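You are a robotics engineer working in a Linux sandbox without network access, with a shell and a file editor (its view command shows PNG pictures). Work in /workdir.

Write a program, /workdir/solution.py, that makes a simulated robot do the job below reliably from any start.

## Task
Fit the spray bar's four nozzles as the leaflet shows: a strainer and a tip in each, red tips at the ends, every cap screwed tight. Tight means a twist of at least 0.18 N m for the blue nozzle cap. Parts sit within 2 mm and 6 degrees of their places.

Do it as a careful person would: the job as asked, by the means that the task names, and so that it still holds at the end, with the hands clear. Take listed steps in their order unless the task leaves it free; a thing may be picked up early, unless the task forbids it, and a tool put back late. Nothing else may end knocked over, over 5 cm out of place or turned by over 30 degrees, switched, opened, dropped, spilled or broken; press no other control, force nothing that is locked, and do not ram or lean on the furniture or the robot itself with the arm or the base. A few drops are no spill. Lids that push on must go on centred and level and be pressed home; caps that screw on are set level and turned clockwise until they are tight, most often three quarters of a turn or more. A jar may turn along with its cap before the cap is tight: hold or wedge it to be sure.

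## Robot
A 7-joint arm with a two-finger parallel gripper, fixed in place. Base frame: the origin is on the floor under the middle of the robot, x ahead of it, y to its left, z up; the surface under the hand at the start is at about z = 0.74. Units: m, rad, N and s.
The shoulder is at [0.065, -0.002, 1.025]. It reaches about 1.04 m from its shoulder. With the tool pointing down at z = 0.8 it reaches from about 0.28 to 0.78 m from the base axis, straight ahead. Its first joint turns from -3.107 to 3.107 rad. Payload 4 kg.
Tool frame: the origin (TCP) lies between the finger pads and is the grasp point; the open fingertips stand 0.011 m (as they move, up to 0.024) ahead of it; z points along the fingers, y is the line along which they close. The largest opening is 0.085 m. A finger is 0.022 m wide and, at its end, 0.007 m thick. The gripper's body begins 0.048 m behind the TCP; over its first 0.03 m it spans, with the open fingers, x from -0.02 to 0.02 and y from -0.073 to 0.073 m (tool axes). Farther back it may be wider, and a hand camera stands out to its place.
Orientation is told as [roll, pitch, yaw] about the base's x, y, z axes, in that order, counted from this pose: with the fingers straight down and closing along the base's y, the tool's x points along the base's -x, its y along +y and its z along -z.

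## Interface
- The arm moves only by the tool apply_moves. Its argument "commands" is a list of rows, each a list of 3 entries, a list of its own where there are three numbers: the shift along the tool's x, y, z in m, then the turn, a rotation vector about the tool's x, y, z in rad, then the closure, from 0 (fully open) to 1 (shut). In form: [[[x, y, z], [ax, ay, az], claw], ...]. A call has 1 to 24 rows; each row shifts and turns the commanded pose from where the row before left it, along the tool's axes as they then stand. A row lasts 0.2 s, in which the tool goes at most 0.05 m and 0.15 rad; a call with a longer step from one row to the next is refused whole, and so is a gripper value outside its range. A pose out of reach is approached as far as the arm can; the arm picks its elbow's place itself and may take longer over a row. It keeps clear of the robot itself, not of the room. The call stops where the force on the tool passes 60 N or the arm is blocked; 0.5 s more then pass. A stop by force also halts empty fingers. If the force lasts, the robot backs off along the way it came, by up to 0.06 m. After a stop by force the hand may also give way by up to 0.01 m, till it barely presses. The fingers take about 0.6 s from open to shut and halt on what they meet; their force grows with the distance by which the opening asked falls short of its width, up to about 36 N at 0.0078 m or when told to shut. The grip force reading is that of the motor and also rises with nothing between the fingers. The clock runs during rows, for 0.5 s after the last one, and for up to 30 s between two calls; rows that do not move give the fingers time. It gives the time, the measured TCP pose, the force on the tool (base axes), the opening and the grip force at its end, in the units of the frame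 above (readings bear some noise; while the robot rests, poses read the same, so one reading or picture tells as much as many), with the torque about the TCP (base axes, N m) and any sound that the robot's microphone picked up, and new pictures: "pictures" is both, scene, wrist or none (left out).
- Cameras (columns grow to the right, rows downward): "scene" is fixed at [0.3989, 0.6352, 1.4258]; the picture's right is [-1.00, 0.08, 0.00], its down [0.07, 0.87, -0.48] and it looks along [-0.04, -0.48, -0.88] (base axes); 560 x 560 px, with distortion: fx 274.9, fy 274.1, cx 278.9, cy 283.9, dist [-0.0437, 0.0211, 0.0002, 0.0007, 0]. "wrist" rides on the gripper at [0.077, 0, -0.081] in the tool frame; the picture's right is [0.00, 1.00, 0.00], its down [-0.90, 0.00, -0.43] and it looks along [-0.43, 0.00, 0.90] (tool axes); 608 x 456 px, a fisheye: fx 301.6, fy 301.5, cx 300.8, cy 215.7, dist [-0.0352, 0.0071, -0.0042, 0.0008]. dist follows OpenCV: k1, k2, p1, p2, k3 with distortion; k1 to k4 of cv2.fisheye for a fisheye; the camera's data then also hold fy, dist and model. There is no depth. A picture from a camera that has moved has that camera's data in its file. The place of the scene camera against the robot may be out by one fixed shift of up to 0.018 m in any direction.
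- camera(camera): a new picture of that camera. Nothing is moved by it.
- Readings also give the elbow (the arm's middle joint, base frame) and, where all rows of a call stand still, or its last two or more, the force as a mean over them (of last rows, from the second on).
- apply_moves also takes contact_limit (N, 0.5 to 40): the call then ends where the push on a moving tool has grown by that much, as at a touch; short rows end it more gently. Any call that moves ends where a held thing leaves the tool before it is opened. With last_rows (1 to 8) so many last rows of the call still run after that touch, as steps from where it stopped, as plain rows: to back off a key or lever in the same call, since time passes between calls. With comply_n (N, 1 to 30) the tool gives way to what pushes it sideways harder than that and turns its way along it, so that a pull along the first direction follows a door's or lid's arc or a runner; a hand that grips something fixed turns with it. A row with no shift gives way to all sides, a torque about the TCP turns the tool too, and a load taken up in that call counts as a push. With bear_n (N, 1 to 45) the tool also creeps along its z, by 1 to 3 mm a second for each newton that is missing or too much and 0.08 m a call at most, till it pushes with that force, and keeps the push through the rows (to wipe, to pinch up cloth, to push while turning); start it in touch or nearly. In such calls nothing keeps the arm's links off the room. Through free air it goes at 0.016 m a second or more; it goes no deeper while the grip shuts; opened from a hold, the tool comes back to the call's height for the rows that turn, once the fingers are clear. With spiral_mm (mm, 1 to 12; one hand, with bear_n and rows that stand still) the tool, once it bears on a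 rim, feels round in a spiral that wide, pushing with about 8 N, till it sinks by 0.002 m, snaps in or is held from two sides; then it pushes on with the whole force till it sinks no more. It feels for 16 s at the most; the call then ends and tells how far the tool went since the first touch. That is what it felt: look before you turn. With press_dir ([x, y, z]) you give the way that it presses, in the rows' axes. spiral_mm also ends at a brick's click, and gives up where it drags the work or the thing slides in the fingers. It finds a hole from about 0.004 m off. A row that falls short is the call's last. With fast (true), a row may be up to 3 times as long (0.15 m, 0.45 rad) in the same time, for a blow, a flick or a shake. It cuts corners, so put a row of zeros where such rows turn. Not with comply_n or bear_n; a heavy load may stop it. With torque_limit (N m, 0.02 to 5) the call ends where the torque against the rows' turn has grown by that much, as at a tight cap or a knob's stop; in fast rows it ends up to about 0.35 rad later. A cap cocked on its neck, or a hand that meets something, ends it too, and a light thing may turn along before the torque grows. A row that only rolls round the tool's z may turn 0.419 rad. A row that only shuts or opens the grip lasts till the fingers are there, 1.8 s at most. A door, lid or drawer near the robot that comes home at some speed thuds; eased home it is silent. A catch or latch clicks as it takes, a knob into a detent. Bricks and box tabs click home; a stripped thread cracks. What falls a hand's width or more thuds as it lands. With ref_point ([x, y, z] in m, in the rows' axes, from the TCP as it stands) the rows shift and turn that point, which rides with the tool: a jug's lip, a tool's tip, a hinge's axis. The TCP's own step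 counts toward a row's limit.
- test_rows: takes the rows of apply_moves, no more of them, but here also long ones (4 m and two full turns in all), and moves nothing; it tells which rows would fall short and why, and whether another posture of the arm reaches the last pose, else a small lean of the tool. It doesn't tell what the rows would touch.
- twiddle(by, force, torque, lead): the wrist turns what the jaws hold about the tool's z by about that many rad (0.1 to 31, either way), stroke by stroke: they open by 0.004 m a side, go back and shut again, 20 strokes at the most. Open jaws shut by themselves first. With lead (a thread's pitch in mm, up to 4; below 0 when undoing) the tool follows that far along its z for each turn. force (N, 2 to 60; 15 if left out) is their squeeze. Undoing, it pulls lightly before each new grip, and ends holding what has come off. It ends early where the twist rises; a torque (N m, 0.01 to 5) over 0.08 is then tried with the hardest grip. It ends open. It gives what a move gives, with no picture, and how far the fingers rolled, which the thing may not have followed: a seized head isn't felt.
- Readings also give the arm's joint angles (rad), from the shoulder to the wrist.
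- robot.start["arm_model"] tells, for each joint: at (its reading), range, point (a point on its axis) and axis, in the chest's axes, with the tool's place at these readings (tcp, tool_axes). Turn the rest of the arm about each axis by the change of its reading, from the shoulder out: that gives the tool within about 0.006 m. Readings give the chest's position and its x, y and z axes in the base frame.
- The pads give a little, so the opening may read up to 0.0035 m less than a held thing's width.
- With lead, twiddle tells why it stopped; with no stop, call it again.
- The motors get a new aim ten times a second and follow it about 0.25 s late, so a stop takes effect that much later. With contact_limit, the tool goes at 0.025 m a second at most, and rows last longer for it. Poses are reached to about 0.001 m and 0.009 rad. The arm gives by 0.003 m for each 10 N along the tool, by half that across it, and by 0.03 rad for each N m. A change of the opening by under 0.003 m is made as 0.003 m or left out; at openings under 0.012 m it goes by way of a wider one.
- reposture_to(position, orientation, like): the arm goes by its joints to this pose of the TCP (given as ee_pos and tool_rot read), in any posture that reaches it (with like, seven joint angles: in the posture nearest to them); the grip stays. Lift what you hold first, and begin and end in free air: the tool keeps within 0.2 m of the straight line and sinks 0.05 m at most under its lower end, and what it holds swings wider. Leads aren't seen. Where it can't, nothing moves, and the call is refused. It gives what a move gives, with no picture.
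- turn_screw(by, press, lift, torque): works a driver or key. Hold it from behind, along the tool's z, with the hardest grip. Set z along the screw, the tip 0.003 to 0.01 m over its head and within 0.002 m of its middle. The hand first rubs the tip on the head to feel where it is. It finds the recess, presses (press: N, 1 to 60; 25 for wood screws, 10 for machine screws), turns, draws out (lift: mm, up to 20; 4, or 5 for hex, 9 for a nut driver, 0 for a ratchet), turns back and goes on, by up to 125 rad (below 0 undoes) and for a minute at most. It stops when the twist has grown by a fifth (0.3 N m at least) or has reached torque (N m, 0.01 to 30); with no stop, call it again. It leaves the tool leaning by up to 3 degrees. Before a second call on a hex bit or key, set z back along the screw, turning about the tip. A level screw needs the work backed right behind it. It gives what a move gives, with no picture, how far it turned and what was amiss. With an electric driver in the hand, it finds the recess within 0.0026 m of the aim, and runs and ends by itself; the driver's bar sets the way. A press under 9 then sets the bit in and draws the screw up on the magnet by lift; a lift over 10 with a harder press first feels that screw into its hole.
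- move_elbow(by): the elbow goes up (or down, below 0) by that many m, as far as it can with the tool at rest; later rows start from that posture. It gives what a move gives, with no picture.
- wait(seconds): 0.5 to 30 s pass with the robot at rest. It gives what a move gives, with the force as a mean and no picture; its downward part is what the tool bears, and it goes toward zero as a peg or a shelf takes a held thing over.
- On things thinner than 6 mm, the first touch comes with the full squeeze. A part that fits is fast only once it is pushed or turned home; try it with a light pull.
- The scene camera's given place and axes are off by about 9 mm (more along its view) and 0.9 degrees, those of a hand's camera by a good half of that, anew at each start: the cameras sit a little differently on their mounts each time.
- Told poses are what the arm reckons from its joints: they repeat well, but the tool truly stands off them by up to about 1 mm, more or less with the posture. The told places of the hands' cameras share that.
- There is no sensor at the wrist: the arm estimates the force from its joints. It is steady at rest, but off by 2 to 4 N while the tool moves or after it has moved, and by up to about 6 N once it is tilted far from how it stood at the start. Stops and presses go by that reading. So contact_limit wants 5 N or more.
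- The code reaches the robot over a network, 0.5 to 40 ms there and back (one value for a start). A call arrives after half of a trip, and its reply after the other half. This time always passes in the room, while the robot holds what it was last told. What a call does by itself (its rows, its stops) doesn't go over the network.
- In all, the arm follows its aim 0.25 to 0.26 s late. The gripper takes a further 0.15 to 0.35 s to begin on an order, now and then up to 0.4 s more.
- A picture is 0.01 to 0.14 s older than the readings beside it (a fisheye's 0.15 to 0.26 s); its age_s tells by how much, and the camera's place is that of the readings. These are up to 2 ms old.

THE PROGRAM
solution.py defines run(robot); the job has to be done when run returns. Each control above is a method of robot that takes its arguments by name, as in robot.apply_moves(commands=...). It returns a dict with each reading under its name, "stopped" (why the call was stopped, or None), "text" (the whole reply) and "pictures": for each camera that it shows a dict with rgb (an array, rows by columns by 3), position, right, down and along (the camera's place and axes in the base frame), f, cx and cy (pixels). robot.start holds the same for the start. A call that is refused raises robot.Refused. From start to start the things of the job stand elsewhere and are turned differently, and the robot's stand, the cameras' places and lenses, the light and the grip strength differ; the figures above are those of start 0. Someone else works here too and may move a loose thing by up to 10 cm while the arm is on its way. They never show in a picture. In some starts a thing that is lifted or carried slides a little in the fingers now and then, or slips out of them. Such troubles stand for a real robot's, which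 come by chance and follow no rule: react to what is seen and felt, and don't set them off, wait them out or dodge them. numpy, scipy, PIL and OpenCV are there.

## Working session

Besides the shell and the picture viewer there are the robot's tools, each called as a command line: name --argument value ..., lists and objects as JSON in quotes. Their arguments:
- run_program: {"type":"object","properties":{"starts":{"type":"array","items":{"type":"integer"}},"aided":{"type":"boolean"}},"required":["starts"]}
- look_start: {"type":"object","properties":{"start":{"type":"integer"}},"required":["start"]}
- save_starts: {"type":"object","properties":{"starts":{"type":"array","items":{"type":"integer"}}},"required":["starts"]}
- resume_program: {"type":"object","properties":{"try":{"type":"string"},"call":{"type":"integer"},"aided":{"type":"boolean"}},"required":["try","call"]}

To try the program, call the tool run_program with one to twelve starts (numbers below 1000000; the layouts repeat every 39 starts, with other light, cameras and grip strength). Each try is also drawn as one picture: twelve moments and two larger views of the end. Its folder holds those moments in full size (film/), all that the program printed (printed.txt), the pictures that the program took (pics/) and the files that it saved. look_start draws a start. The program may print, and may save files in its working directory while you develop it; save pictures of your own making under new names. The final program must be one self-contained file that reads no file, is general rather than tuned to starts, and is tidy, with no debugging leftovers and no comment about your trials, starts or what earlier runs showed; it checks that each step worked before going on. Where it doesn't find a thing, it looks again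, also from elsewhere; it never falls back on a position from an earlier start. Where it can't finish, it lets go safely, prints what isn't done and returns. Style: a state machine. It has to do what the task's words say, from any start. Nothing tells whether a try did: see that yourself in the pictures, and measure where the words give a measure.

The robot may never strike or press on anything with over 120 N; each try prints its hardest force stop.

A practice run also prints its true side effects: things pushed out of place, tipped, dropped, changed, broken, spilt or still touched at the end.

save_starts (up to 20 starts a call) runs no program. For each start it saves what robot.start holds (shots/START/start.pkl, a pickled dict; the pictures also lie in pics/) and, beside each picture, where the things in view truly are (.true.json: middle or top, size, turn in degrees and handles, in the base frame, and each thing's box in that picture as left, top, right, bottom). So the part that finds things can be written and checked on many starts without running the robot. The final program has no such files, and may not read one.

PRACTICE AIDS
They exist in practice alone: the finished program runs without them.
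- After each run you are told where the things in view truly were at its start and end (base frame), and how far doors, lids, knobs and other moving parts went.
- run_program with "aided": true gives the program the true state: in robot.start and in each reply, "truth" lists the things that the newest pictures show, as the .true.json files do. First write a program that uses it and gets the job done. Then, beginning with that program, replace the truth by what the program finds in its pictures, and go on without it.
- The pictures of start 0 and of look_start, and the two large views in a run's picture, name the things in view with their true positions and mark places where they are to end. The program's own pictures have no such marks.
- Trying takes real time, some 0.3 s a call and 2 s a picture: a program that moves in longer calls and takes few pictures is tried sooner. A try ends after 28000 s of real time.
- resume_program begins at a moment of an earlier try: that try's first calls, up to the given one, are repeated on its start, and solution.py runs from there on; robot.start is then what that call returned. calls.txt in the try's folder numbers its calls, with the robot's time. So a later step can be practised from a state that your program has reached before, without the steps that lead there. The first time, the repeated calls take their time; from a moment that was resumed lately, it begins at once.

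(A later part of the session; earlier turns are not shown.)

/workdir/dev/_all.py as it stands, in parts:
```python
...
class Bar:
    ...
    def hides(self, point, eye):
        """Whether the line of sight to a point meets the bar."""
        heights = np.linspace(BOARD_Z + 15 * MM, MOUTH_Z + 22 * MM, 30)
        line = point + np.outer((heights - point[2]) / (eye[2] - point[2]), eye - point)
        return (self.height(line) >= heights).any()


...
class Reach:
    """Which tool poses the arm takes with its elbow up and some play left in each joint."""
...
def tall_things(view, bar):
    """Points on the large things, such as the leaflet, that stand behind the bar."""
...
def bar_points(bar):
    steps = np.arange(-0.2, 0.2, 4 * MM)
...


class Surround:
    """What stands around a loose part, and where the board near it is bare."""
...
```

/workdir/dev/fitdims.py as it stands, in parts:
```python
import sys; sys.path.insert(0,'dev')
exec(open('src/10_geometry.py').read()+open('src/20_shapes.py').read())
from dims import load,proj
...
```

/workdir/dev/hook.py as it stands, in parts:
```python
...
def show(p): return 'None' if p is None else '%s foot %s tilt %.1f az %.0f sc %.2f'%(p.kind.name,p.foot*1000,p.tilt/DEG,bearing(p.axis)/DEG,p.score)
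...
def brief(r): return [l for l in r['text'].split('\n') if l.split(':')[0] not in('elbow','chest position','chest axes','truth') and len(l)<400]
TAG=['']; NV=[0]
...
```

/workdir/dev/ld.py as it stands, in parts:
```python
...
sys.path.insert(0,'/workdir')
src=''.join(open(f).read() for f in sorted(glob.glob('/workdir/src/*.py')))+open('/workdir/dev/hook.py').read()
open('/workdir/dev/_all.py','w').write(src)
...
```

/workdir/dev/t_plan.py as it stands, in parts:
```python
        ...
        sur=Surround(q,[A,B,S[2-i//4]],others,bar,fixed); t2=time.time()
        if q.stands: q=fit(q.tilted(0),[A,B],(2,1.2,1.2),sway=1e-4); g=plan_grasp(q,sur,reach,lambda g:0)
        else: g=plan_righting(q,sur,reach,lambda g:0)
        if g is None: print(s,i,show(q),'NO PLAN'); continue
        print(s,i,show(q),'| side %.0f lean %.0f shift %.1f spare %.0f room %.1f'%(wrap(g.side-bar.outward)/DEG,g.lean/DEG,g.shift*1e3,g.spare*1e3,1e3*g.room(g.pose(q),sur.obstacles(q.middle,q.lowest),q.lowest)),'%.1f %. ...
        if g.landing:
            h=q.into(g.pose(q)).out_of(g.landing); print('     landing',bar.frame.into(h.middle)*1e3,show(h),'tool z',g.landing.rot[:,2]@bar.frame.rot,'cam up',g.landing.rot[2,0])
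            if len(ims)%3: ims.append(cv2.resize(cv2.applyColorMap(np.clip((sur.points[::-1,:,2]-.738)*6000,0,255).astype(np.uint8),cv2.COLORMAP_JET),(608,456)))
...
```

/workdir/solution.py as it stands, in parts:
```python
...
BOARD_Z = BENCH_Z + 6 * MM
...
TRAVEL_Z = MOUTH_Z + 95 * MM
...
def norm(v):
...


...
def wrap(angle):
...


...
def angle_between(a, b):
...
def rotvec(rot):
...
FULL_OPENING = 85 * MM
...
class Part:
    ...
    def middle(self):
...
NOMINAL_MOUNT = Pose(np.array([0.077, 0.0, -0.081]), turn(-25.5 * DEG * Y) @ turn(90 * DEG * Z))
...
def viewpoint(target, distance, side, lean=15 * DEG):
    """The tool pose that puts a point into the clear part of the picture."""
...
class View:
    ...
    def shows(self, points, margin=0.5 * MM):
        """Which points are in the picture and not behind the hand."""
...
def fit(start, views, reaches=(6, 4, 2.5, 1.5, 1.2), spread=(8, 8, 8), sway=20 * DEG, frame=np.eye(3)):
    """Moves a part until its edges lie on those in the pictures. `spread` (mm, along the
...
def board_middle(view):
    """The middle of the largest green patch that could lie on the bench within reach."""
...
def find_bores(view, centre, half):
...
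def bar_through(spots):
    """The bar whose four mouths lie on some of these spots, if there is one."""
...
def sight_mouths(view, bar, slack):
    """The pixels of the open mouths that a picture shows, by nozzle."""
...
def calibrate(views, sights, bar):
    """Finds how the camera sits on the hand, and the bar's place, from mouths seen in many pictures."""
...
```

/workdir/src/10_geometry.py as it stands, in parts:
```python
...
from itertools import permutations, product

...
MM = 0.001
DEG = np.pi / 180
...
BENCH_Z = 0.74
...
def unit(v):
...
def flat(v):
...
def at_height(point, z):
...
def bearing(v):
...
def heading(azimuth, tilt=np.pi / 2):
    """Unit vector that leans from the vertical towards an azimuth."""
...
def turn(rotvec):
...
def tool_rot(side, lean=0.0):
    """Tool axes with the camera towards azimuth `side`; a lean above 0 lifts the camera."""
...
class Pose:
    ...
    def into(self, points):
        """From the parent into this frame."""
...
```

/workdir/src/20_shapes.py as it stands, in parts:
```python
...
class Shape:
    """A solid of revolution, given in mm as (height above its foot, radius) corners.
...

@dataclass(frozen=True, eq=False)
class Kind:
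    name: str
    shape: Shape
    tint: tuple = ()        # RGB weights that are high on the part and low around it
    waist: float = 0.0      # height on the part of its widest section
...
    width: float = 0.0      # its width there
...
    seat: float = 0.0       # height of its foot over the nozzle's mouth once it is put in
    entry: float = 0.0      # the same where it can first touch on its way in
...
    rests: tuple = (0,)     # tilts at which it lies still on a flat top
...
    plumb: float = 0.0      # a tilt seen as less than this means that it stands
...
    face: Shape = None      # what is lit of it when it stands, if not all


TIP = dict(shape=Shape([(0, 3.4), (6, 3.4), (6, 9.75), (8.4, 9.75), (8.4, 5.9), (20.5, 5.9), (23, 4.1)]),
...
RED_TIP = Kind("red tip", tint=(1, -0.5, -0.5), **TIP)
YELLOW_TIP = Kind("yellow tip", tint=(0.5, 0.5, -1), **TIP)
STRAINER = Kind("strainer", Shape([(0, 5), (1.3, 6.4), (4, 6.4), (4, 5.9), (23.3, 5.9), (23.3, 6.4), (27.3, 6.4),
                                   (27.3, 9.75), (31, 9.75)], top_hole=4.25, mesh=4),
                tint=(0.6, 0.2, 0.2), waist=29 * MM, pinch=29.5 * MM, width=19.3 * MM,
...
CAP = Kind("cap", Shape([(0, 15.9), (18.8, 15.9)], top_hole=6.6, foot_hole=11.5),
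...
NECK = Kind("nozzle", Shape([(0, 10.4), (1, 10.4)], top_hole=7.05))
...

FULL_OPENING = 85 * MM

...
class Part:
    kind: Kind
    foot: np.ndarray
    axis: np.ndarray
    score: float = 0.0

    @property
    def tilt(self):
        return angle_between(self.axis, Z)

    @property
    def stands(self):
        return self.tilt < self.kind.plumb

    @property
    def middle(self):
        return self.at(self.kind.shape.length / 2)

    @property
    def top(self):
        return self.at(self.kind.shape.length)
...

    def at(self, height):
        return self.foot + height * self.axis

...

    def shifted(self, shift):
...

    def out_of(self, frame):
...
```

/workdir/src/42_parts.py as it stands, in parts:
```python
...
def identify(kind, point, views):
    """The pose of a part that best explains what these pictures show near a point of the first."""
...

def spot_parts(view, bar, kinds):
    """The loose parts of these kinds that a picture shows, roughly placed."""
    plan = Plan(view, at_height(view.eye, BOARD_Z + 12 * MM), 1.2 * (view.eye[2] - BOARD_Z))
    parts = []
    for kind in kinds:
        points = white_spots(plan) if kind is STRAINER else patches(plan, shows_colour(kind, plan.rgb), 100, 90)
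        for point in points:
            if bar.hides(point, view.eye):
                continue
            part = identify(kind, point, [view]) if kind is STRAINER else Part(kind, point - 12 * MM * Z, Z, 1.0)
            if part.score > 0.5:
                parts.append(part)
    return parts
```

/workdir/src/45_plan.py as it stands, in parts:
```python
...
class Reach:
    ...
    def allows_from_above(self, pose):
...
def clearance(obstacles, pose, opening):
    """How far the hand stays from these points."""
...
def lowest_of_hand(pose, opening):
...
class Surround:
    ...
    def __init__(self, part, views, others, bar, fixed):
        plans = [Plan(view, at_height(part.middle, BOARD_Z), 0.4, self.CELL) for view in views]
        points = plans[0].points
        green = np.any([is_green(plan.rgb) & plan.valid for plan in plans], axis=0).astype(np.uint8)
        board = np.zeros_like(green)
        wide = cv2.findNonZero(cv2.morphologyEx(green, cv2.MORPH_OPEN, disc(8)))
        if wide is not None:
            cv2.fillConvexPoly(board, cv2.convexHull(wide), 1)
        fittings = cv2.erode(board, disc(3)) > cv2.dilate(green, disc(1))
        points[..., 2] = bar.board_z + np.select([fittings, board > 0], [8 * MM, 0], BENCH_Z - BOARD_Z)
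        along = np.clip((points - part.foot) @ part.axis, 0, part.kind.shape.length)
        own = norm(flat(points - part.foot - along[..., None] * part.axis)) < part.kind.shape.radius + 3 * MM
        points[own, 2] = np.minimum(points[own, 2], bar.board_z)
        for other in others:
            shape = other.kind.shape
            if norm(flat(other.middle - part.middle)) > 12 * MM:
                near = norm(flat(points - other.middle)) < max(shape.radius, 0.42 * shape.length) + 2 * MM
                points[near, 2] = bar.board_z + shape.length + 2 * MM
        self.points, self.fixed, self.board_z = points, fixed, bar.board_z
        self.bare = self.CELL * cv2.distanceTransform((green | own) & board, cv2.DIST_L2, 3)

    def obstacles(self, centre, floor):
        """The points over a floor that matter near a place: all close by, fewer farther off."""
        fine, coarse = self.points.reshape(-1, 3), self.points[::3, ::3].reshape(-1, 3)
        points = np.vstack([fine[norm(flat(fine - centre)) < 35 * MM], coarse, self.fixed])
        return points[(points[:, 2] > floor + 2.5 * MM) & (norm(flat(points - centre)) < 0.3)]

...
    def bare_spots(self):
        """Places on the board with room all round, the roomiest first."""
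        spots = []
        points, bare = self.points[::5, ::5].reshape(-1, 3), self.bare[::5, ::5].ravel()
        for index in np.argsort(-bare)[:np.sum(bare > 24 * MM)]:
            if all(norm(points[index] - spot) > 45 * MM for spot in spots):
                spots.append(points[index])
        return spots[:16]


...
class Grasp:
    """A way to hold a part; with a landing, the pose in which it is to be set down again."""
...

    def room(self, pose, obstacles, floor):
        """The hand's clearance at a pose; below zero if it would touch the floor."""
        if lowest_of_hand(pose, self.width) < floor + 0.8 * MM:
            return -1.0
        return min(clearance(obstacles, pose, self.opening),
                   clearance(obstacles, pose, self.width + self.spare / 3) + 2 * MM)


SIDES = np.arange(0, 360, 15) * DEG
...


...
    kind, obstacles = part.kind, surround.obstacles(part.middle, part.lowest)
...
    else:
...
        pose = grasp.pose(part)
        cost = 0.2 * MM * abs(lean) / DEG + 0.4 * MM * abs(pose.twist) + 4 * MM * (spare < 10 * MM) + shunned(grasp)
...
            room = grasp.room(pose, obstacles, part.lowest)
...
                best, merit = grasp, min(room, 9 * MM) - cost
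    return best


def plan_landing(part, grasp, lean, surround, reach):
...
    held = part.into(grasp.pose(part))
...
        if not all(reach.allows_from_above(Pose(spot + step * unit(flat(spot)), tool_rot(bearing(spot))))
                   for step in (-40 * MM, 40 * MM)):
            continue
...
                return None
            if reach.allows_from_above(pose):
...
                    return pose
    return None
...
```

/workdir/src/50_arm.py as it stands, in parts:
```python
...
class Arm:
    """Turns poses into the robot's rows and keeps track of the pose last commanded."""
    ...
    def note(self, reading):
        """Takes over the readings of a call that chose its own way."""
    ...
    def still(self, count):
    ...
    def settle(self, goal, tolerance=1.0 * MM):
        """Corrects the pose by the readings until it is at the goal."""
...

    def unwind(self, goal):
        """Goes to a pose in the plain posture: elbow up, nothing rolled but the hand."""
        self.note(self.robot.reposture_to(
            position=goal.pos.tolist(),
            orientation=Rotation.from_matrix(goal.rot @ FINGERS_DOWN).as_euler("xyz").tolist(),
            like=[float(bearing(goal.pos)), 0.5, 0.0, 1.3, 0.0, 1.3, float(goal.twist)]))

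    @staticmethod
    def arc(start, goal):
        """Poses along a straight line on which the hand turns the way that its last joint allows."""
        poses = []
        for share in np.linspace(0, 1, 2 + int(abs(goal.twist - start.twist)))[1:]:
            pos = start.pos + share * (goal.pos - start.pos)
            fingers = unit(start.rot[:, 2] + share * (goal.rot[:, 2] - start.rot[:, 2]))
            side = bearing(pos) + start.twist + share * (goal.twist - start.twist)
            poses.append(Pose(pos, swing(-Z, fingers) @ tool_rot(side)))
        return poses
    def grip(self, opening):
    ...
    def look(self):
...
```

```bash
cd /workdir && python - <<'E'
import re
s=open('src/20_shapes.py').read()
old=s[s.index('@dataclass(frozen=True, eq=False)\nclass Kind'):s.index('FULL_OPENING =')]
new='''@dataclass(frozen=True, eq=False)
class Kind:
    name: str
    shape: Shape
    tint: tuple = ()        # RGB weights that are high on the part and low around it
    waist: float = 0.0      # height on the part of its widest section
    pinch: float = 0.0      # height at which it is gripped for fitting
    width: float = 0.0      # its width there
    holds: tuple = ()       # heights and widths at which it can be gripped to be turned over
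    seat: float = 0.0       # height of its foot over the nozzle's mouth once it is put in
    entry: float = 0.0      # the same where it can first touch on its way in
    hover: float = 0.0      # the same where the camera still sees the nozzle past it
    rests: tuple = (0,)     # tilts at which it lies still on a flat top
    releases: tuple = ()    # tilts at which it can be let go there
    plumb: float = 0.0      # a tilt seen as less than this means that it stands
    ready: float = 0.0      # up to this tilt it is gripped for fitting straight away
    face: Shape = None      # what is lit of it when it stands, if not all


TIP = dict(shape=Shape([(0, 3.4), (6, 3.4), (6, 9.75), (8.4, 9.75), (8.4, 5.9), (20.5, 5.9), (23, 4.1)]),
           waist=7.2 * MM, pinch=16 * MM, width=11.8 * MM, holds=((7.2 * MM, 19.5 * MM),),
           seat=-2.3 * MM, entry=3.7 * MM, hover=35 * MM,
           rests=np.array([0, 42, 107, 180]) * DEG, releases=np.array([46, 52, 110, 130]) * DEG,
           plumb=12 * DEG, ready=52 * DEG)
RED_TIP = Kind("red tip", tint=(1, -0.5, -0.5), **TIP)
YELLOW_TIP = Kind("yellow tip", tint=(0.5, 0.5, -1), **TIP)
STRAINER = Kind("strainer", Shape([(0, 5), (1.3, 6.4), (4, 6.4), (4, 5.9), (23.3, 5.9), (23.3, 6.4), (27.3, 6.4),
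                                   (27.3, 9.75), (31, 9.75)], top_hole=4.25, mesh=4),
                tint=(0.6, 0.2, 0.2), waist=29 * MM, pinch=29.5 * MM, width=19.3 * MM,
                holds=((29 * MM, 19.5 * MM), (6 * MM, 12.8 * MM)), seat=-27.3 * MM, hover=30 * MM,
                rests=np.array([0, 83, 180]) * DEG, releases=np.array([0, 90, 120]) * DEG,
                plumb=22 * DEG, ready=22 * DEG, face=Shape([(30.6, 9.6), (31, 9.6)], top_hole=4.25))
CAP = Kind("cap", Shape([(0, 15.9), (18.8, 15.9)], top_hole=6.6, foot_hole=11.5),
           tint=(-0.5, -0.5, 1), waist=9.5 * MM, pinch=10.5 * MM, width=31.7 * MM, holds=((10.5 * MM, 31.7 * MM),),
           seat=-6 * MM, entry=6 * MM, hover=58 * MM,
           rests=np.array([0, 90, 180]) * DEG, releases=np.array([0, 25, 90, 105]) * DEG,
           plumb=7 * DEG, ready=7 * DEG)
NECK = Kind("nozzle", Shape([(0, 10.4), (1, 10.4)], top_hole=7.05))
LOOSE_KINDS = (STRAINER, RED_TIP, YELLOW_TIP, CAP)

'''
s=s.replace(old,new)
s=s.replace('''    def upright(self):
        return Part(self.kind, self.at(self.kind.waist) - self.kind.waist * Z, Z, self.score)
''','''    def tilted(self, tilt):
        """The same part turned about its waist to this tilt."""
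        axis = heading(bearing(self.axis), tilt)
        return Part(self.kind, self.at(self.kind.waist) - self.kind.waist * axis, axis, self.score)

    def shifted(self, shift):
        return Part(self.kind, self.foot + shift, self.axis, self.score)
''')
open('src/20_shapes.py','w').write(s)

s=open('src/45_plan.py').read()
s=s.replace("[12 * MM, 0], BENCH_Z","[8 * MM, 0], BENCH_Z")
old=s[s.index('SIDES = '):]
new='''SIDES = np.arange(0, 360, 15) * DEG
SPARES = (14 * MM, 8 * MM)


def plan_grasp(part, surround, reach, shunned):
    """The roomiest grasp from which a part can be fitted, with the hand as nearly along it as may be."""
    kind, obstacles = part.kind, surround.obstacles(part.middle, part.lowest)
    if part.stands:
        ways, leans = [(side, 0.0) for side in SIDES], (0, 12, -12, 22, -22, 32, 42)
    else:
        ways, leans = [(bearing(part.axis), -part.tilt), (bearing(-part.axis), part.tilt)], (0, 10, -10, 18, -18)
    best, merit = None, -np.inf
    for lean, spare, (side, along) in product(np.array(leans) * DEG, SPARES, ways):
        grasp = Grasp(side, along + lean, kind.pinch, kind.width, 5 * MM * np.sin(lean), spare)
        pose = grasp.pose(part)
        cost = 0.2 * MM * abs(lean) / DEG + 0.4 * MM * abs(pose.twist) + 4 * MM * (spare < 10 * MM) + shunned(grasp)
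        if 9 * MM - cost > merit and reach.allows_from_above(pose):
            room = grasp.room(pose, obstacles, part.lowest)
            if room > 0 and min(room, 9 * MM) - cost > merit:
                best, merit = grasp, min(room, 9 * MM) - cost
    return best


def plan_landing(part, grasp, lean, surround, reach):
    """A pose with this lean in which the hand can set a part down on the bare board,
    within easy reach and leaning across the arm."""
    held = part.into(grasp.pose(part))
    for spot in surround.bare_spots:
        if not all(reach.allows_from_above(Pose(spot + step * unit(flat(spot)), tool_rot(bearing(spot))))
                   for step in (-40 * MM, 40 * MM)):
            continue
        for twist in np.array([90, -90, 70, -70, 110, -110, 45, -45, 0]) * DEG:
            rot = tool_rot(bearing(spot) + twist, lean)
            carried = held.out_of(Pose(np.zeros(3), rot))
            pose = Pose(at_height(spot - carried.middle, surround.board_z - carried.lowest), rot)
            if lowest_of_hand(pose, grasp.width) < surround.board_z + 0.3 * MM:
                return None
            if reach.allows_from_above(pose):
                if clearance(surround.obstacles(spot, surround.board_z), pose, grasp.opening) > 7 * MM:
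                    return pose
    return None


def plan_righting(part, surround, reach, shunned):
    """A grasp and a landing that leave a part nearer to standing,
    or else merely move it to where there is room."""
    kind, obstacles = part.kind, surround.obstacles(part.middle, part.lowest)
    aims = [tilt for tilt in kind.releases if tilt < part.tilt - kind.plumb] + [part.tilt]
    azimuths = [bearing(part.axis)] if np.sin(part.tilt) > np.sin(kind.plumb) else SIDES[:12:3]
    options = []
    for azimuth, way, (height, width), lean, shift, spare in product(
            azimuths, (1, -1), kind.holds, np.arange(-35, 51, 5) * DEG, np.array([-6.5, -3.5, 0, 3.5, 6.5]) * MM, SPARES):
        grasp = Grasp(azimuth + (way < 0) * np.pi, lean, height, width, shift, spare)
        cost = abs(lean) + 60 * abs(shift) + 0.5 * (spare < 10 * MM) + 200 * shunned(grasp)
        for aim in aims:
            new_lean = lean + way * (part.tilt - aim)
            if -42 * DEG < new_lean < 68 * DEG:
                options.append((cost + new_lean ** 2 + 4 * aim + 3 * (aim == part.tilt), grasp, new_lean))
    fallback = None
    for _, grasp, new_lean in sorted(options, key=lambda option: option[0]):
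        pose = grasp.pose(part)
        room = grasp.room(pose, obstacles, part.lowest) if reach.allows_from_above(pose) else -1.0
        if room > (3 * MM if fallback else 0.3 * MM):
            landing = plan_landing(part, grasp, new_lean, surround, reach)
            if landing and room > 3 * MM:
                return replace(grasp, landing=landing)
            fallback = fallback or landing and replace(grasp, landing=landing)
    return fallback
'''
s=s.replace(old,new)
s=s.replace('''    def bare_spots(self):''','''    @cached_property
    def bare_spots(self):''')
open('src/45_plan.py','w').write(s)
s=open('src/10_geometry.py').read()
s=s.replace("from dataclasses import dataclass\n","from dataclasses import dataclass, replace\nfrom functools import cached_property\n")
open('src/10_geometry.py','w').write(s)
s=open('dev/t_plan.py').read()
s=s.replace("q.upright()","q.tilted(0)").replace("plan_upright_grasp","plan_grasp")
open('dev/t_plan.py','w').write(s)
E
python dev/t_plan.py
```

```text
1460 3286
5 0 cap foot [741.27 200.89 745.64] tilt 0.0 az 35 sc 0.94 | side -31 lean 12 shift 1.0 spare 14 room 11.0 0.2 0.1 0.1
5 1 cap foot [661.98 122.95 745.81] tilt 0.0 az 84 sc 0.89 | side -31 lean 0 shift 0.0 spare 14 room 23.8 0.2 0.1 0.1
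5 2 cap foot [701.05 254.28 745.5 ] tilt 0.0 az -68 sc 0.93 | side -46 lean 12 shift 1.0 spare 14 room 10.4 0.2 0.1 0.1
5 3 cap foot [624.32 191.98 745.7 ] tilt 0.0 az 29 sc 0.93 | side -1 lean 0 shift 0.0 spare 14 room 12.1 0.2 0.1 0.1
5 4 yellow tip foot [410.13 204.79 746.3 ] tilt 0.0 az 67 sc 0.96 | side -16 lean 0 shift 0.0 spare 14 room 25.0 0.3 0.1 0.1
5 5 yellow tip foot [415.64 336.24 759.19] tilt 110.3 az 46 sc 0.78 | side 0 lean 5 shift 6.5 spare 14 room 3.3 0.3 0.1 0.7
     landing [ 192.31 -128.99  -68.93] yellow tip foot [545.8  155.28 750.53] tilt 52.0 az 107 sc 0.78 tool z [-0.78  0.43 -0.45] cam up 0.893231827366351
5 6 red tip foot [373.15 379.16 759.29] tilt 110.4 az 58 sc 0.82 | side 13 lean 5 shift 0.0 spare 14 room 4.3 0.3 0.1 0.7
     landing [ 186.11 -128.93  -71.33] red tip foot [542.01 158.05 759.22] tilt 110.4 az 107 sc 0.82 tool z [-0.08  0.04 -1.  ] cam up 0.08715574274765818
5 7 red tip foot [263.75 368.19 746.52] tilt 0.0 az 7 sc 0.95 | side 14 lean 0 shift 0.0 spare 14 room 25.0 0.3 0.1 0.1
5 8 strainer foot [314.97 509.05 747.56] tilt 0.0 az 54 sc 0.92 | side -1 lean 0 shift 0.0 spare 14 room 8.6 1.3 0.1 0.1
5 9 strainer foot [314.43 555.55 746.73] tilt 0.0 az 46 sc 0.90 | side 59 lean 0 shift 0.0 spare 14 room 14.0 1.1 0.1 0.1
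5 10 strainer foot [229.72 547.31 746.5 ] tilt 0.0 az 44 sc 0.93 | side 14 lean 0 shift 0.0 spare 14 room 18.0 0.8 0.1 0.1
5 11 strainer foot [242.68 633.95 747.26] tilt 86.5 az 131 sc 0.78 | side 85 lean 0 shift 0.0 spare 14 room 17.7 1.2 0.1 0.1
     landing [-162.73 -110.77  -70.99] strainer foot [315.17 416.69 754.6 ] tilt 86.5 az 145 sc 0.78 tool z [ 0.  0. -1.] cam up 0.0
1551 3369
29 0 cap foot [632.04  47.51 746.74] tilt 0.0 az 83 sc 0.84 | side -44 lean 0 shift 0.0 spare 14 room 25.0 0.2 0.1 0.0
29 1 cap foot [613.95 135.45 746.5 ] tilt 0.0 az 46 sc 0.84 | side -29 lean 0 shift 0.0 spare 14 room 10.9 0.2 0.1 0.0
29 2 cap foot [665.73 224.41 746.42] tilt 0.0 az -4 sc 0.89 | side -29 lean 0 shift 0.0 spare 14 room 25.0 0.2 0.1 0.0
29 3 cap foot [534.24 144.88 746.52] tilt 0.0 az -41 sc 0.82 | side -29 lean 0 shift 0.0 spare 14 room 15.6 0.2 0.1 0.0
29 4 yellow tip foot [459.04 169.81 747.18] tilt 0.0 az 120 sc 0.93 | side -59 lean 0 shift 0.0 spare 14 room 11.6 0.3 0.1 0.1
29 5 yellow tip foot [346.58 193.11 747.45] tilt 0.0 az 146 sc 0.95 | side -14 lean 0 shift 0.0 spare 14 room 25.0 0.3 0.1 0.0
29 6 red tip foot [321.85 265.26 747.46] tilt 0.0 az 82 sc 0.94 | side 1 lean 0 shift 0.0 spare 14 room 7.9 0.3 0.1 0.1
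29 7 red tip foot [294.08 293.95 747.34] tilt 0.0 az 114 sc 0.92 | side 1 lean 0 shift 0.0 spare 14 room 7.9 0.3 0.1 0.1
29 8 strainer foot [227.87 439.58 747.3 ] tilt 0.0 az 17 sc 0.82 | side 16 lean 0 shift 0.0 spare 14 room 18.8 0.7 0.1 0.1
29 9 strainer foot [277.5  513.41 747.89] tilt 0.0 az 11 sc 0.74 | side 16 lean 0 shift 0.0 spare 14 room 8.9 1.1 0.1 0.1
29 10 strainer foot [251.71 631.01 746.83] tilt 0.0 az 98 sc 0.81 | side 31 lean 0 shift 0.0 spare 14 room 25.0 1.1 0.1 0.1
29 11 strainer foot [173.16 598.87 741.2 ] tilt 0.0 az 23 sc 0.68 | side 31 lean 0 shift 0.0 spare 14 room 20.7 1.2 0.1 0.1
2526 4353
13 0 cap foot [747.61 253.43 746.05] tilt 0.0 az -31 sc 0.89 | side -31 lean 12 shift 1.0 spare 14 room 25.0 0.2 0.1 0.1
13 1 cap foot [629.37 208.86 746.98] tilt 0.0 az 105 sc 0.85 | side -31 lean 0 shift 0.0 spare 14 room 19.4 0.2 0.1 0.0
13 2 cap foot [677.44 284.63 746.79] tilt 0.0 az 58 sc 0.90 | side -61 lean 0 shift 0.0 spare 14 room 20.4 0.2 0.1 0.1
13 3 cap foot [578.8  258.6  746.72] tilt 0.0 az 93 sc 0.84 | side -16 lean 0 shift 0.0 spare 14 room 16.9 0.2 0.1 0.1
13 4 yellow tip foot [458.19 199.71 752.15] tilt 108.2 az -125 sc 0.88 | side 9 lean 45 shift 3.5 spare 14 room 7.6 0.3 0.1 0.1
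     landing [-163.4  -143.91  -68.93] yellow tip foot [274.14 475.42 751.45] tilt 52.0 az -31 sc 0.88 tool z [ 0.19  0.04 -0.98] cam up -0.19458761799156193
13 5 yellow tip foot [353.14 289.1  753.04] tilt 107.6 az -135 sc 0.90 | side -1 lean 0 shift 0.0 spare 14 room 14.5 0.3 0.1 0.1
     landing [-168.58 -148.01  -71.65] yellow tip foot [265.87 476.94 759.3 ] tilt 107.6 az -30 sc 0.90 tool z [ 0.  0. -1.] cam up 0.0
13 6 red tip foot [394.01 395.43 749.33] tilt 0.0 az -32 sc 0.89 | side -16 lean 0 shift 0.0 spare 14 room 5.9 0.3 0.1 0.2
13 7 red tip foot [339.03 362.51 747.36] tilt 0.0 az -40 sc 0.92 | side -1 lean 0 shift 0.0 spare 14 room 25.0 0.3 0.1 0.0
13 8 strainer foot [316.03 519.84 747.4 ] tilt 0.0 az 33 sc 0.91 | side 14 lean 0 shift 0.0 spare 14 room 24.3 0.8 0.1 0.1
13 9 strainer foot [316.48 623.73 747.82] tilt 0.0 az 47 sc 0.87 | side -1 lean 0 shift 0.0 spare 14 room 9.3 1.8 0.1 0.1
13 10 strainer foot [231.67 615.17 747.27] tilt 0.0 az 53 sc 0.89 | side 29 lean 0 shift 0.0 spare 14 room 17.8 1.7 0.1 0.1
13 11 strainer foot [247.65 679.11 747.42] tilt 0.0 az 67 sc 0.87 | side 29 lean 12 shift 1.0 spare 14 room 16.0 1.3 0.1 0.1
```

```bash
cd /workdir && python - <<'E'
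s=open('src/20_shapes.py').read()
s=s.replace("pinch=16 * MM, width=11.8 * MM, holds=((7.2 * MM, 19.5 * MM),),","pinch=17 * MM, width=11.8 * MM, holds=((17 * MM, 11.8 * MM), (7.2 * MM, 19.5 * MM)),")
s=s.replace("releases=np.array([46, 52, 110, 130])","releases=np.array([45, 50, 110, 130])")
s=s.replace('''    def at(self, height):
        return self.foot + height * self.axis
''','''    @property
    def rims(self):
        return self.foot + self.kind.shape.ring_points @ turn(self.tilt * heading(bearing(self.axis) + np.pi / 2)).T

    def at(self, height):
        return self.foot + height * self.axis
''')
open('src/20_shapes.py','w').write(s)
s=open('src/45_plan.py').read()
s=s.replace('''    def room(self, pose, obstacles, floor):
        """The hand's clearance at a pose; below zero if it would touch the floor."""
        if lowest_of_hand(pose, self.width) < floor + 0.8 * MM:
            return -1.0
''','''    def room(self, part, obstacles):
        """The hand's clearance; below zero if it would touch the floor or a wider section of the part."""
        pose, rims = self.pose(part), part.rims
        wider = rims[np.abs(pose.into(rims)[:, 1]) > self.width / 2 + 0.8 * MM]
        if lowest_of_hand(pose, self.width) < part.lowest + 0.8 * MM or clearance(wider, pose, self.width) < 1.2 * MM:
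            return -1.0
''')
s=s.replace("grasp.room(pose, obstacles, part.lowest)","grasp.room(part, obstacles)")
s=s.replace('''        pose = grasp.pose(part)
        room = grasp.room(part, obstacles) if reach.allows_from_above(pose) else -1.0
''','''        room = grasp.room(part, obstacles) if reach.allows_from_above(grasp.pose(part)) else -1.0
''')
s=s.replace("cost = abs(lean) + 60 * abs(shift) + 0.5 * (spare < 10 * MM) + 200 * shunned(grasp)","cost = abs(lean) + 20 * abs(shift) + 0.5 * (spare < 10 * MM) + 200 * shunned(grasp)")
open('src/45_plan.py','w').write(s)
s=open('dev/t_plan.py').read()
s=s.replace("g.room(g.pose(q),sur.obstacles(q.middle,q.lowest),q.lowest)","g.room(q,sur.obstacles(q.middle,q.lowest))")
s=s.replace("else: g=plan_righting","else: q=q.tilted(min(q.kind.rests,key=lambda r:abs(r-q.tilt))); g=plan_righting")
s=s.replace("print('     landing',","print('     hold',g.height,'landing',")
open('dev/t_plan.py','w').write(s)
E
python dev/t_plan.py | grep -B1 landing; grep -n "" runs/009_start5/calls.txt | tail -12 | cut -c1-600
```

```text
5 5 yellow tip foot [415.54 336.15 758.8 ] tilt 107.0 az 46 sc 0.78 | side 0 lean 5 shift 6.5 spare 14 room 3.3 0.3 0.1 0.7
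     hold 0.007200000000000001 landing [ 192.31 -128.99  -69.  ] yellow tip foot [545.73 155.52 750.15] tilt 50.0 az 107 sc 0.78 tool z [-0.77  0.42 -0.47] cam up 0.8829475928589269
5 6 red tip foot [373.08 379.04 758.88] tilt 107.0 az 58 sc 0.82 | side 13 lean 5 shift 6.5 spare 14 room 4.3 0.3 0.1 0.7
     hold 0.007200000000000001 landing [ 186.11 -128.93  -69.  ] red tip foot [541.43 159.93 750.15] tilt 50.0 az 107 sc 0.82 tool z [-0.78  0.42 -0.47] cam up 0.8829475928589269
--
5 11 strainer foot [242.58 634.08 745.5 ] tilt 83.0 az 131 sc 0.78 | side 85 lean 0 shift 0.0 spare 14 room 17.7 1.3 0.1 0.1
     hold 0.029 landing [-162.73 -110.77  -71.76] strainer foot [315.1  416.74 752.89] tilt 83.0 az 145 sc 0.78 tool z [ 0.  0. -1.] cam up 0.0
--
13 4 yellow tip foot [458.22 199.75 752.01] tilt 107.0 az -125 sc 0.88 | side 9 lean 45 shift 3.5 spare 14 room 7.6 0.2 0.1 0.2
     hold 0.007200000000000001 landing [-163.4  -143.91  -69.  ] yellow tip foot [274.36 475.29 751.07] tilt 50.0 az -31 sc 0.88 tool z [ 0.2   0.05 -0.98] cam up -0.20791169081775926
13 5 yellow tip foot [353.16 289.12 752.96] tilt 107.0 az -135 sc 0.90 | side -1 lean 0 shift 0.0 spare 14 room 14.5 0.2 0.1 0.2
     hold 0.007200000000000001 landing [-168.58 -148.01  -71.58] yellow tip foot [265.84 476.96 759.24] tilt 107.0 az -30 sc 0.90 tool z [ 0.  0. -1.] cam up 0.0
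168:168 235.7 s apply_moves
169:169 237.4 s apply_moves
170:170 238.1 s apply_moves
171:171 239.0 s apply_moves
172:172 239.9 s apply_moves
173:173 241.2 s apply_moves
174:174 253.1 s apply_moves
175:175 254.1 s apply_moves
176:176 304.6 s twiddle
177:177 306.1 s apply_moves
178:178 307.0 s apply_moves
179:179 307.9 s apply_moves
```

```bash
cd /workdir && cat > src/60_job.py <<'E'


# ---------------------------------------------------------------- the job

STEPS = [(kind, nozzle) for kinds in ([STRAINER] * 4, [RED_TIP, YELLOW_TIP, YELLOW_TIP, RED_TIP], [CAP] * 4)
         for nozzle, kind in enumerate(kinds)]
TIGHT = 0.25
THREAD_PITCH = 1.5
MOST_SETBACKS = 10

# Places to look at, in mm along and across the bar: the board first, then all round it.
BOARD_STATIONS = [(-290, -80), (0, -120), (290, -80)]
OUTER_STATIONS = [(-220, 110), (0, 120), (220, 110), (460, -60), (260, -260), (0, -280), (-260, -260), (-460, -60)]
# Poses over the bar from which its mouths are measured: mm along it, turn, lean, mm over the mouths.
BAR_POSES = [(-45, 0, 0, 95), (-45, -90, 0, 65), (45, -90, 25, 80), (45, -130, 0, 65),
             (45, 0, 25, 85), (45, 90, 0, 65), (-45, 90, 25, 80), (-45, 130, 0, 65)]


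class Setback(Exception):
    """A step did not go as meant and has to be begun again."""


class Job:
    """A state machine: each state is a method that returns the next state."""

    def __init__(self, robot):
        self.robot, self.arm, self.reach = robot, Arm(robot), Reach(robot.start)
        self.steps = list(STEPS)
        self.bar = None
        self.overview = None
        self.fixed = np.empty((0, 3))   # points on the bar and on tall things
        self.loose = []                 # parts seen on the bench
        self.fitted = {}                # the topmost part on each nozzle
        self.part = self.grasp = self.surround = None
        self.held = None                # the part in the fingers, in the tool frame
        self.passed, self.failed, self.setbacks = [], [], 0

    def run(self):
        state = self.find_bar
        while state:
            log(self, state.__name__)  #DEV
            try:
                state = state()
            except (Setback, self.robot.Refused) as setback:
                print(f"Setback: {setback}")
                self.setbacks += 1
                state = self.recover if self.setbacks < MOST_SETBACKS else self.give_up

    @property
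    def kind(self):
        return self.steps[0][0]

    @property
    def nozzle(self):
        return self.steps[0][1]

    # ------------------------------------------------------------ ways of moving and looking

    def move(self, *goals, **options):
        if not self.arm.move(*goals, **options):
            raise Setback(f"the arm was stopped: {self.arm.reading['stopped']}")

    def rise(self):
        self.move(Pose(at_height(self.arm.aim.pos, max(self.arm.aim.pos[2], TRAVEL_Z)), self.arm.aim.rot))

    def travel(self, goal):
        """Goes to a pose by way of the travelling height; the hand turns only in front of the bar."""
        def in_front(pose):
            return pose.shifted(-max(self.bar.frame.into(pose.pos)[1] + 20 * MM, 0) * self.bar.frame.rot[:, 1])

        self.rise()
        start, over = self.arm.aim, Pose(at_height(goal.pos, max(goal.pos[2], TRAVEL_Z)), goal.rot)
        if norm(rotvec(start.rot.T @ goal.rot)) > 0.2:
            self.move(in_front(start), *self.arm.arc(in_front(start), in_front(over)), over)
        else:
            self.move(over)
        self.arm.lift_elbow()
        if goal.pos[2] < over.pos[2]:
            self.move(goal, contact_limit=12)
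        if not self.arm.settle(goal, 2 * MM):
            raise Setback("the arm does not reach where it was sent")

    def look_at(self, target, distance):
        """A picture of a place from nearly straight above, or None if the hand cannot get there."""
        for further, lean, twist in product((0, 0.06), (15, 30, 0, 45), (0, 45, -45, 90, -90)):
            pose = viewpoint(target, distance + further, bearing(target) + twist * DEG, lean * DEG)
            if self.is_free(pose):
                self.travel(pose)
                return self.arm.look()
        return None

    def is_free(self, pose):
        return self.reach.allows_from_above(pose) and all(
            clearance(self.fixed, pose, opening) > 12 * MM for opening in (self.arm.opening, FULL_OPENING))

    def note_parts(self, view):
        """Brings the list of loose parts up to date with a picture."""
        kinds = [kind for kind in LOOSE_KINDS if any(kind is step[0] for step in self.steps)]
        found = spot_parts(view, self.bar, kinds)

        def superseded(part):
            return (any(new.kind is part.kind and norm(flat(new.middle - part.middle)) < 25 * MM for new in found)
                    or angle_between(view.eye - part.middle, Z) < 35 * DEG and view.shows(part.rims).all())

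        self.loose = [part for part in self.loose if not superseded(part)] + found

    def candidates(self):
        return [part for part in self.loose if part.kind is self.kind
                and all(norm(flat(part.middle - spot)) > 15 * MM for spot in self.passed)]

    def station(self, along, across):
        return at_height(self.bar.frame.out(np.array([along, across, 0]) * MM), BOARD_Z)

    def holds_part(self):
        return self.held is not None and abs(self.arm.opening - self.grasp.width) < 2.5 * MM

    def let_go(self):
        self.arm.grip(self.grasp.opening)
        self.held = None

    # ------------------------------------------------------------ states: getting to know the bench

    def find_bar(self):
        """Looks for four bores in a row, over the green board or else all round."""
        board = board_middle(self.arm.view())
        self.move(Pose(at_height(self.arm.aim.pos, BENCH_Z + 0.36), self.arm.aim.rot))
        sweep = [at_height(0.55 * heading(azimuth * DEG), BOARD_Z) for azimuth in (40, 0, -40, 80, -80)]
        tried = []
        while board is not None or sweep:
            place = sweep.pop(0) if board is None else board
            tried.append(place)
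            self.arm.unwind(viewpoint(place, 0.44, bearing(place)))
            self.overview = self.arm.look()
            self.bar = bar_through(find_bores(self.overview, place, 0.42)[:30])
            if self.bar:
                return self.measure_bar
            board = board_middle(self.overview)
            if board is not None and min(norm(board - place) for place in tried) < 50 * MM:
                board = None
        raise Setback("the spray bar is not to be seen")

    def measure_bar(self):
        """Measures the nozzles, and with them how the camera sits on the hand."""
        views = [self.overview]
        sights = [sight_mouths(self.overview, self.bar, 30 * MM)]
        miss = np.inf
        for along, twist, lean, height in BAR_POSES:
            rot = tool_rot(self.bar.outward + twist * DEG, lean * DEG)
            pose = Pose(self.bar.frame.out(along * MM * X) - height * MM * rot[:, 2], rot)
            if self.reach.allows_from_above(pose):
                self.travel(pose)
                views.append(self.arm.look())
                sights.append(sight_mouths(views[-1], self.bar, 30 * MM))
                if sum(map(len, sights)) > 3:
                    self.arm.mount, self.bar, miss = calibrate(views, sights, self.bar)
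        log(self, 'bar', self.bar.frame.pos * 1000, self.bar.azimuth / DEG, miss, list(map(len, sights)), (self.arm.mount.pos - NOMINAL_MOUNT.pos) * 1000)  #DEV
        if miss > 0.6 or sum(map(len, sights)) < 10:
            self.bar = None
            raise Setback("the pictures of the bar do not agree")
        self.fixed = np.vstack([bar_points(self.bar), tall_things(self.overview, self.bar)])
        return self.survey

    def survey(self):
        for station in BOARD_STATIONS[::-1]:
            view = self.look_at(self.station(*station), 0.33)
            if view:
                self.note_parts(view)
        log(self, 'loose', [(p.kind.name, (p.middle[:2] * 1000).round().tolist(), round(p.score, 2)) for p in self.loose])  #DEV
        return self.search

    # ------------------------------------------------------------ states: taking a part

    def search(self):
        """Chooses a part for the present step, and looks round for one if none is known."""
        last = self.part.middle if self.part else self.arm.pose.pos
        stations = sorted((self.station(*station) for station in BOARD_STATIONS + OUTER_STATIONS),
                          key=lambda station: norm(flat(station - last)))
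        while not self.candidates():
            if not stations:
                self.passed = []
                self.setbacks += 3
                raise Setback(f"no {self.kind.name} is to be seen that the hand can take")
            view = self.look_at(stations.pop(0), 0.33)
            if view:
                self.note_parts(view)
        self.part = max(self.candidates(), key=lambda part: part.score - 0.1 * norm(flat(part.middle)))
        return self.inspect

    def inspect(self):
        """Measures the part in two close pictures and plans how to take it."""
        spot = self.part.middle
        first = self.look_at(spot, 0.225)
        if first is None:
            self.passed.append(spot)
            return self.search
        self.loose = [part for part in self.loose if part is not self.part]
        self.note_parts(first)
        near = [part for part in self.candidates() if norm(flat(part.middle - spot)) < 40 * MM]
        if not near:
            return self.search
        spot = min(near, key=lambda part: norm(flat(part.middle - spot))).middle
        views = [first]
        for step in (90, -90, 50, -50):
            aside = first.tool.shifted(step * MM * first.tool.rot[:, 1])
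            if self.is_free(aside) and not self.bar.hides(spot, first.eye + aside.pos - first.tool.pos):
                self.move(aside)
                views.append(self.arm.look())
                break
        part = measure(self.kind, spot, views, self.bar)
        log(self, 'measured', part)  #DEV
        self.grasp = None
        if part.score > 0.5:
            self.part, self.surround = part, Surround(part, views, self.loose, self.bar, self.fixed)
            if part.tilt < part.kind.ready:
                self.grasp = plan_grasp(part, self.surround, self.reach, self.shunned)
            self.grasp = self.grasp or plan_righting(part, self.surround, self.reach, self.shunned)
        log(self, 'grasp', self.grasp)  #DEV
        if self.grasp is None:
            self.passed.append(spot)
            return self.search
        return self.pick

    def shunned(self, grasp):
        """A cost, as lost room, for grasps like those that have failed in this step."""
        return 4 * MM * sum(abs(np.sin(grasp.side - old.side)) < 0.4 and abs(grasp.lean - old.lean) < 0.2
                            for old in self.failed)

    def pick(self):
        """Makes sure from close by that the part is still there, then grips it."""
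        grasp = self.grasp
        self.rise()
        self.arm.grip(grasp.opening)
        self.travel(grasp.pose(self.part).shifted(35 * MM * Z))
        part = fit(self.part, [self.arm.look()], (4, 3, 2, 1.2, 1.2), (5, 5, 0.05), 1e-4 if self.part.stands else 2 * DEG)
        log(self, 'hover', part, (part.middle - self.part.middle) * 1000)  #DEV
        if part.score < 0.4 or norm(part.middle - self.part.middle) > 3.5 * MM:
            raise Setback(f"the {part.kind.name} is not where it was")
        self.failed.append(grasp)
        goal = grasp.pose(part)
        self.move(goal.shifted(12 * MM * Z), contact_limit=8)
        self.arm.settle(goal.shifted(12 * MM * Z), 0.8 * MM)
        self.move(goal, contact_limit=8)
        self.arm.grip(0)
        held = part.into(self.arm.pose)
        self.held = Part(part.kind, held.at(grasp.height) * [1, 0, 1] - grasp.height * unit(held.axis * [1, 0, 1]),
                         unit(held.axis * [1, 0, 1]))
        log(self, 'gripped', held, self.arm.opening)  #DEV
        if not self.holds_part():
            self.held = None
            raise Setback(f"the fingers did not close on the {part.kind.name} as meant")
        log_held(self, self.arm.look())  #DEV
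        self.failed.pop()
        self.loose = [other for other in self.loose if norm(flat(other.middle - part.middle)) > 15 * MM]
        return self.set_down if grasp.landing else self.insert

    def set_down(self):
        """Puts the part on the board in a better pose, to be taken anew."""
        landing = self.grasp.landing
        self.travel(landing.shifted(15 * MM * Z))
        self.arm.move(landing.shifted(-1.5 * MM * Z), pace=2 * MM, contact_limit=5)
        log(self, 'landed', (self.arm.pose.pos - landing.pos) * 1000)  #DEV
        if not self.holds_part():
            raise Setback(f"the {self.kind.name} has left the fingers")
        self.part = self.held.out_of(self.arm.pose)
        self.let_go()
        self.setbacks += 1
        return self.inspect

    # ------------------------------------------------------------ states: fitting a part

    def insert(self):
        """Aims the held part at the nozzle by sight and lowers it by feel."""
        kind, mouth = self.kind, self.bar.mouths[self.nozzle]
        lean = np.arctan2(self.held.axis[0], -self.held.axis[2])

        def over(place, height):
            return Pose(at_height(place, mouth[2] + height) - rot @ self.held.foot, rot)

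        for twist in np.array([0, 30, -30, 60, -60, 90, -90, 120, -120]) * DEG:
            rot = tool_rot(bearing(mouth) + twist, lean)
            if self.reach.allows_from_above(over(mouth, kind.seat)):
                break
        self.travel(over(mouth, kind.hover))
        view = self.arm.look()
        if not self.holds_part():
            raise Setback(f"the {kind.name} has left the fingers")
        log_held(self, view)  #DEV
        below = self.fitted.get(self.nozzle, Part(NECK, mouth - NECK.shape.length * Z, Z))
        target = fit(below, [view], (4, 3, 2, 1.2, 1.2), (3, 3, 0.05), 1e-4)
        log(self, 'target', target, (target.top - mouth) * 1000)  #DEV
        if target.score < 0.3:
            raise Setback("the nozzle is not to be seen where it was")
        self.move(over(target.top, kind.entry + 3 * MM), contact_limit=8)
        self.arm.settle(over(target.top, kind.entry + 3 * MM), 0.45 * MM)
        log(self, 'aimed', (self.held.out_of(self.arm.pose).foot - at_height(target.top, mouth[2])) * 1000)  #DEV
        self.arm.move(self.arm.aim.shifted((kind.seat - kind.entry - 5 * MM) * Z), pace=2 * MM, contact_limit=5)
        log(self, 'lowered', (self.held.out_of(self.arm.pose).foot - at_height(target.top, mouth[2])) * 1000, self.arm.reading['stopped'], self.arm.reading['wrist_force'])  #DEV
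        if self.held.out_of(self.arm.pose).foot[2] - mouth[2] > kind.seat + 3.5 * MM:
            self.arm.feel_down(3)
            log(self, 'spiralled', (self.held.out_of(self.arm.pose).foot - at_height(target.top, mouth[2])) * 1000, self.arm.reading['stopped'], self.arm.reading['wrist_force'])  #DEV
        if self.held.out_of(self.arm.pose).foot[2] - mouth[2] > kind.seat + 3.5 * MM:
            raise Setback(f"the {kind.name} does not go in")
        self.let_go()
        return self.check

    def check(self):
        """Looks whether the part sits in its place."""
        kind, mouth = self.kind, self.bar.mouths[self.nozzle]
        self.move(self.arm.aim.shifted(35 * MM * Z))
        view = self.arm.look()
        part = fit(Part(kind, mouth + kind.seat * Z, Z), [view], (3, 2, 1.5, 1.2), (1.5, 1.5, 0.5), 1e-4)
        log(self, 'seated', part, (part.foot - mouth) * 1000)  #DEV
        log(self, '  free', fit(part, [view], (2, 1.5, 1.2), (1.5, 1.5, 3), 10 * DEG))  #DEV
        if part.score < 0.35:
            raise Setback(f"the {kind.name} is not in its place")
        self.fitted[self.nozzle] = part
        return self.tighten if kind is CAP else self.next_step

    def tighten(self):
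        """Screws the cap on until the twist has risen."""
        cap = self.fitted[self.nozzle]
        goal = Grasp(bearing(cap.foot), 0.0, CAP.pinch, CAP.width).pose(cap)
        self.travel(goal)
        self.arm.settle(goal, 0.6 * MM)
        for _ in range(3):
            self.arm.note(self.robot.twiddle(by=15, force=30, torque=TIGHT, lead=THREAD_PITCH))
            log(self, 'twiddle', brief(self.arm.reading))  #DEV
            if self.arm.reading['stopped'] or self.arm.reading['fingers rolled'] < 14:
                break
        self.arm.grip(self.grasp.opening)
        self.move(self.arm.aim.shifted(35 * MM * Z))
        log(self, 'tight', fit(cap, [self.arm.look()], (4, 3, 2, 1.2), (0.5, 0.5, 4), 5 * DEG))  #DEV
        return self.next_step

    def next_step(self):
        self.steps.pop(0)
        self.passed, self.failed, self.setbacks = [], [], 0
        return self.search if self.steps else self.finish

    # ------------------------------------------------------------ states: setbacks and ends

    def recover(self):
        """Gets the hand clear, and goes on with what it holds or else from the search."""
        if self.bar is None:
            return self.find_bar
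        if not self.holds_part():
            self.held = None
            self.arm.grip(max(self.arm.opening, self.grasp.opening) if self.grasp else FULL_OPENING)
        self.rise()
        if self.held:
            return self.set_down if self.grasp.landing else self.insert
        return self.search

    def finish(self):
        self.rise()
        self.arm.grip(FULL_OPENING)
        print("All four nozzles are fitted and their caps are tight.")
        return None

    def give_up(self):
        """Leaves the hand empty and clear, and says what is left to do."""
        self.arm.move(Pose(at_height(self.arm.aim.pos, max(self.arm.aim.pos[2], TRAVEL_Z)), self.arm.aim.rot))
        print("Not done: " + ", ".join(f"{kind.name} on nozzle {nozzle + 1}" for kind, nozzle in self.steps))
        return None


def run(robot):
    Job(robot).run()
E
python - <<'E'
s=open('/workdir/src/42_parts.py').read()
s=s.replace('''def spot_parts(view''','''def measure(kind, point, views, bar):
    """As `identify`, refined by how such a part can rest and by the level that it rests on."""
    part = identify(kind, point, views)
    rest = min(kind.rests, key=lambda tilt: abs(tilt - part.tilt))
    if abs(rest - part.tilt) > kind.plumb:
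        return part
    sway = 1e-4 if rest == 0 else 2 * DEG
    part = fit(part.tilted(rest), views, (2, 1.2, 1.2), (4, 4, 4), sway).tilted(rest)
    level = min((bar.board_z, bar.board_z - (BOARD_Z - BENCH_Z)), key=lambda z: abs(z - part.lowest))
    if abs(level - part.lowest) < 2 * MM:
        part = fit(part.shifted(0.6 * (level - part.lowest) * Z), views, (2, 1.2), (4, 4, 0.05), sway).tilted(rest)
    return part


def spot_parts(view''')
open('/workdir/src/42_parts.py','w').write(s)
s=open('/workdir/src/50_arm.py').read()
s=s.replace('''    @staticmethod
    def arc(''','''    def lift_elbow(self):
        """Brings the elbow back up if it has drifted to one side."""
        if abs(self.reading["joint angles"][2]) > 0.8:
            self.note(self.robot.move_elbow(by=0.3))

    def feel_down(self, radius):
        """Bears lightly straight down and feels round, `radius` mm wide, for the way in."""
        self.note(self.robot.apply_moves(commands=self.still(3), bear_n=8, spiral_mm=radius,
                                         press_dir=(-Z @ self.aim.rot).tolist(), pictures="none"))

    @staticmethod
    def arc(''')
open('/workdir/src/50_arm.py','w').write(s)
s=open('/workdir/dev/hook.py').read()
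s+='''
JOB=[None]
def truth_of(job):
    t=job.arm.reading.get('truth'); return (t['things'] if isinstance(t,dict) else t) or []
def log(job,tag,*a):
    if not a: TAG[0]=tag
    out=[]
    for x in a:
        if isinstance(x,Part):
            out.append(show(x))
            near=[t for t in truth_of(job) if norm(np.array(t['centre'])-x.middle)<.015 and x.kind.name.split()[-1] in t['name']]
            if near: t=near[0]; out.append('[true-est %s T%s]'%((np.array(t['centre'])-x.middle)*1000,t['tilt']))
        elif isinstance(x,Grasp): out.append('twist %.0f lean %.0f h %.1f shift %.1f spare %.0f room %.1f land %s'%(wrap(x.side-bearing(job.part.middle))/DEG,x.lean/DEG,x.height*1e3,x.shift*1e3,x.spare*1e3,1e3*x.room(job.part,job.surround.obstacles(job.part.middle,job.part.lowest)),x.landing and show(job.part.into(x.pose(job.part)).out_of(x.landing))))
        else: out.append(str(x))
    print(('   ' if a else '== %.0fs c%d v%d %s '%(job.arm.reading['clock'],NC[0],NV[0],job.steps and '%s%d'%(job.kind.name,job.nozzle)))+tag,*out)
def log_held(job,view):
    pr=job.held.out_of(view.tool)
    a=fit(pr,[view],(4,3,2,1.2,1.2),(3,.5,.05),1e-4,view.tool.rot); b=fit(pr,[view],(4,3,2,1.2,1.2),(3,1,3),10*DEG,view.tool.rot)
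    w=job.held.kind.waist; d=lambda p:(p.into(view.tool).at(w)-job.held.at(w))*1000
    near=[t for t in truth_of(job) if norm(np.array(t['centre'])-pr.middle)<.015 and pr.kind.name.split()[-1] in t['name']]
    print('   held v%d'%view.n,d(a),'%.2f'%a.score,'free',d(b),(b.into(view.tool).axis-job.held.axis)[:2]/DEG,'%.2f'%b.score,near and ('true',(np.array(near[0]['centre'])-pr.middle)@view.tool.rot*1000,near[0]['tilt']))
NC=[0]
class Counting:
    def __init__(s,r): s.r=r
    def __getattr__(s,n):
        f=getattr(s.r,n)
        if n in('apply_moves','twiddle','reposture_to','move_elbow','wait','camera','test_rows'):
            def g(**k):
                NC[0]+=1; r=f(**k)
                if 'sound' in r.get('text','') or 'microphone' in r.get('text',''): print('   SOUND',[l for l in r['text'].split('\\n') if 'sound' in l or 'microphone' in l])
                if n=='move_elbow': print('   elbow',r['joint angles'])
                return r
            return g
        return f
_run=run
def run(robot): _run(Counting(robot))
'''
open('/workdir/dev/hook.py','w').write(s)
E
cat > dev/build.sh <<'E'
#!/bin/sh
cd /workdir; cat src/*.py dev/hook.py $1 > solution.py; python -c "import solution"
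E
chmod +x dev/build.sh; dev/build.sh; python -m pyflakes solution.py 2>&1 | head
```

```text
python3.13: No module named pyflakes
```

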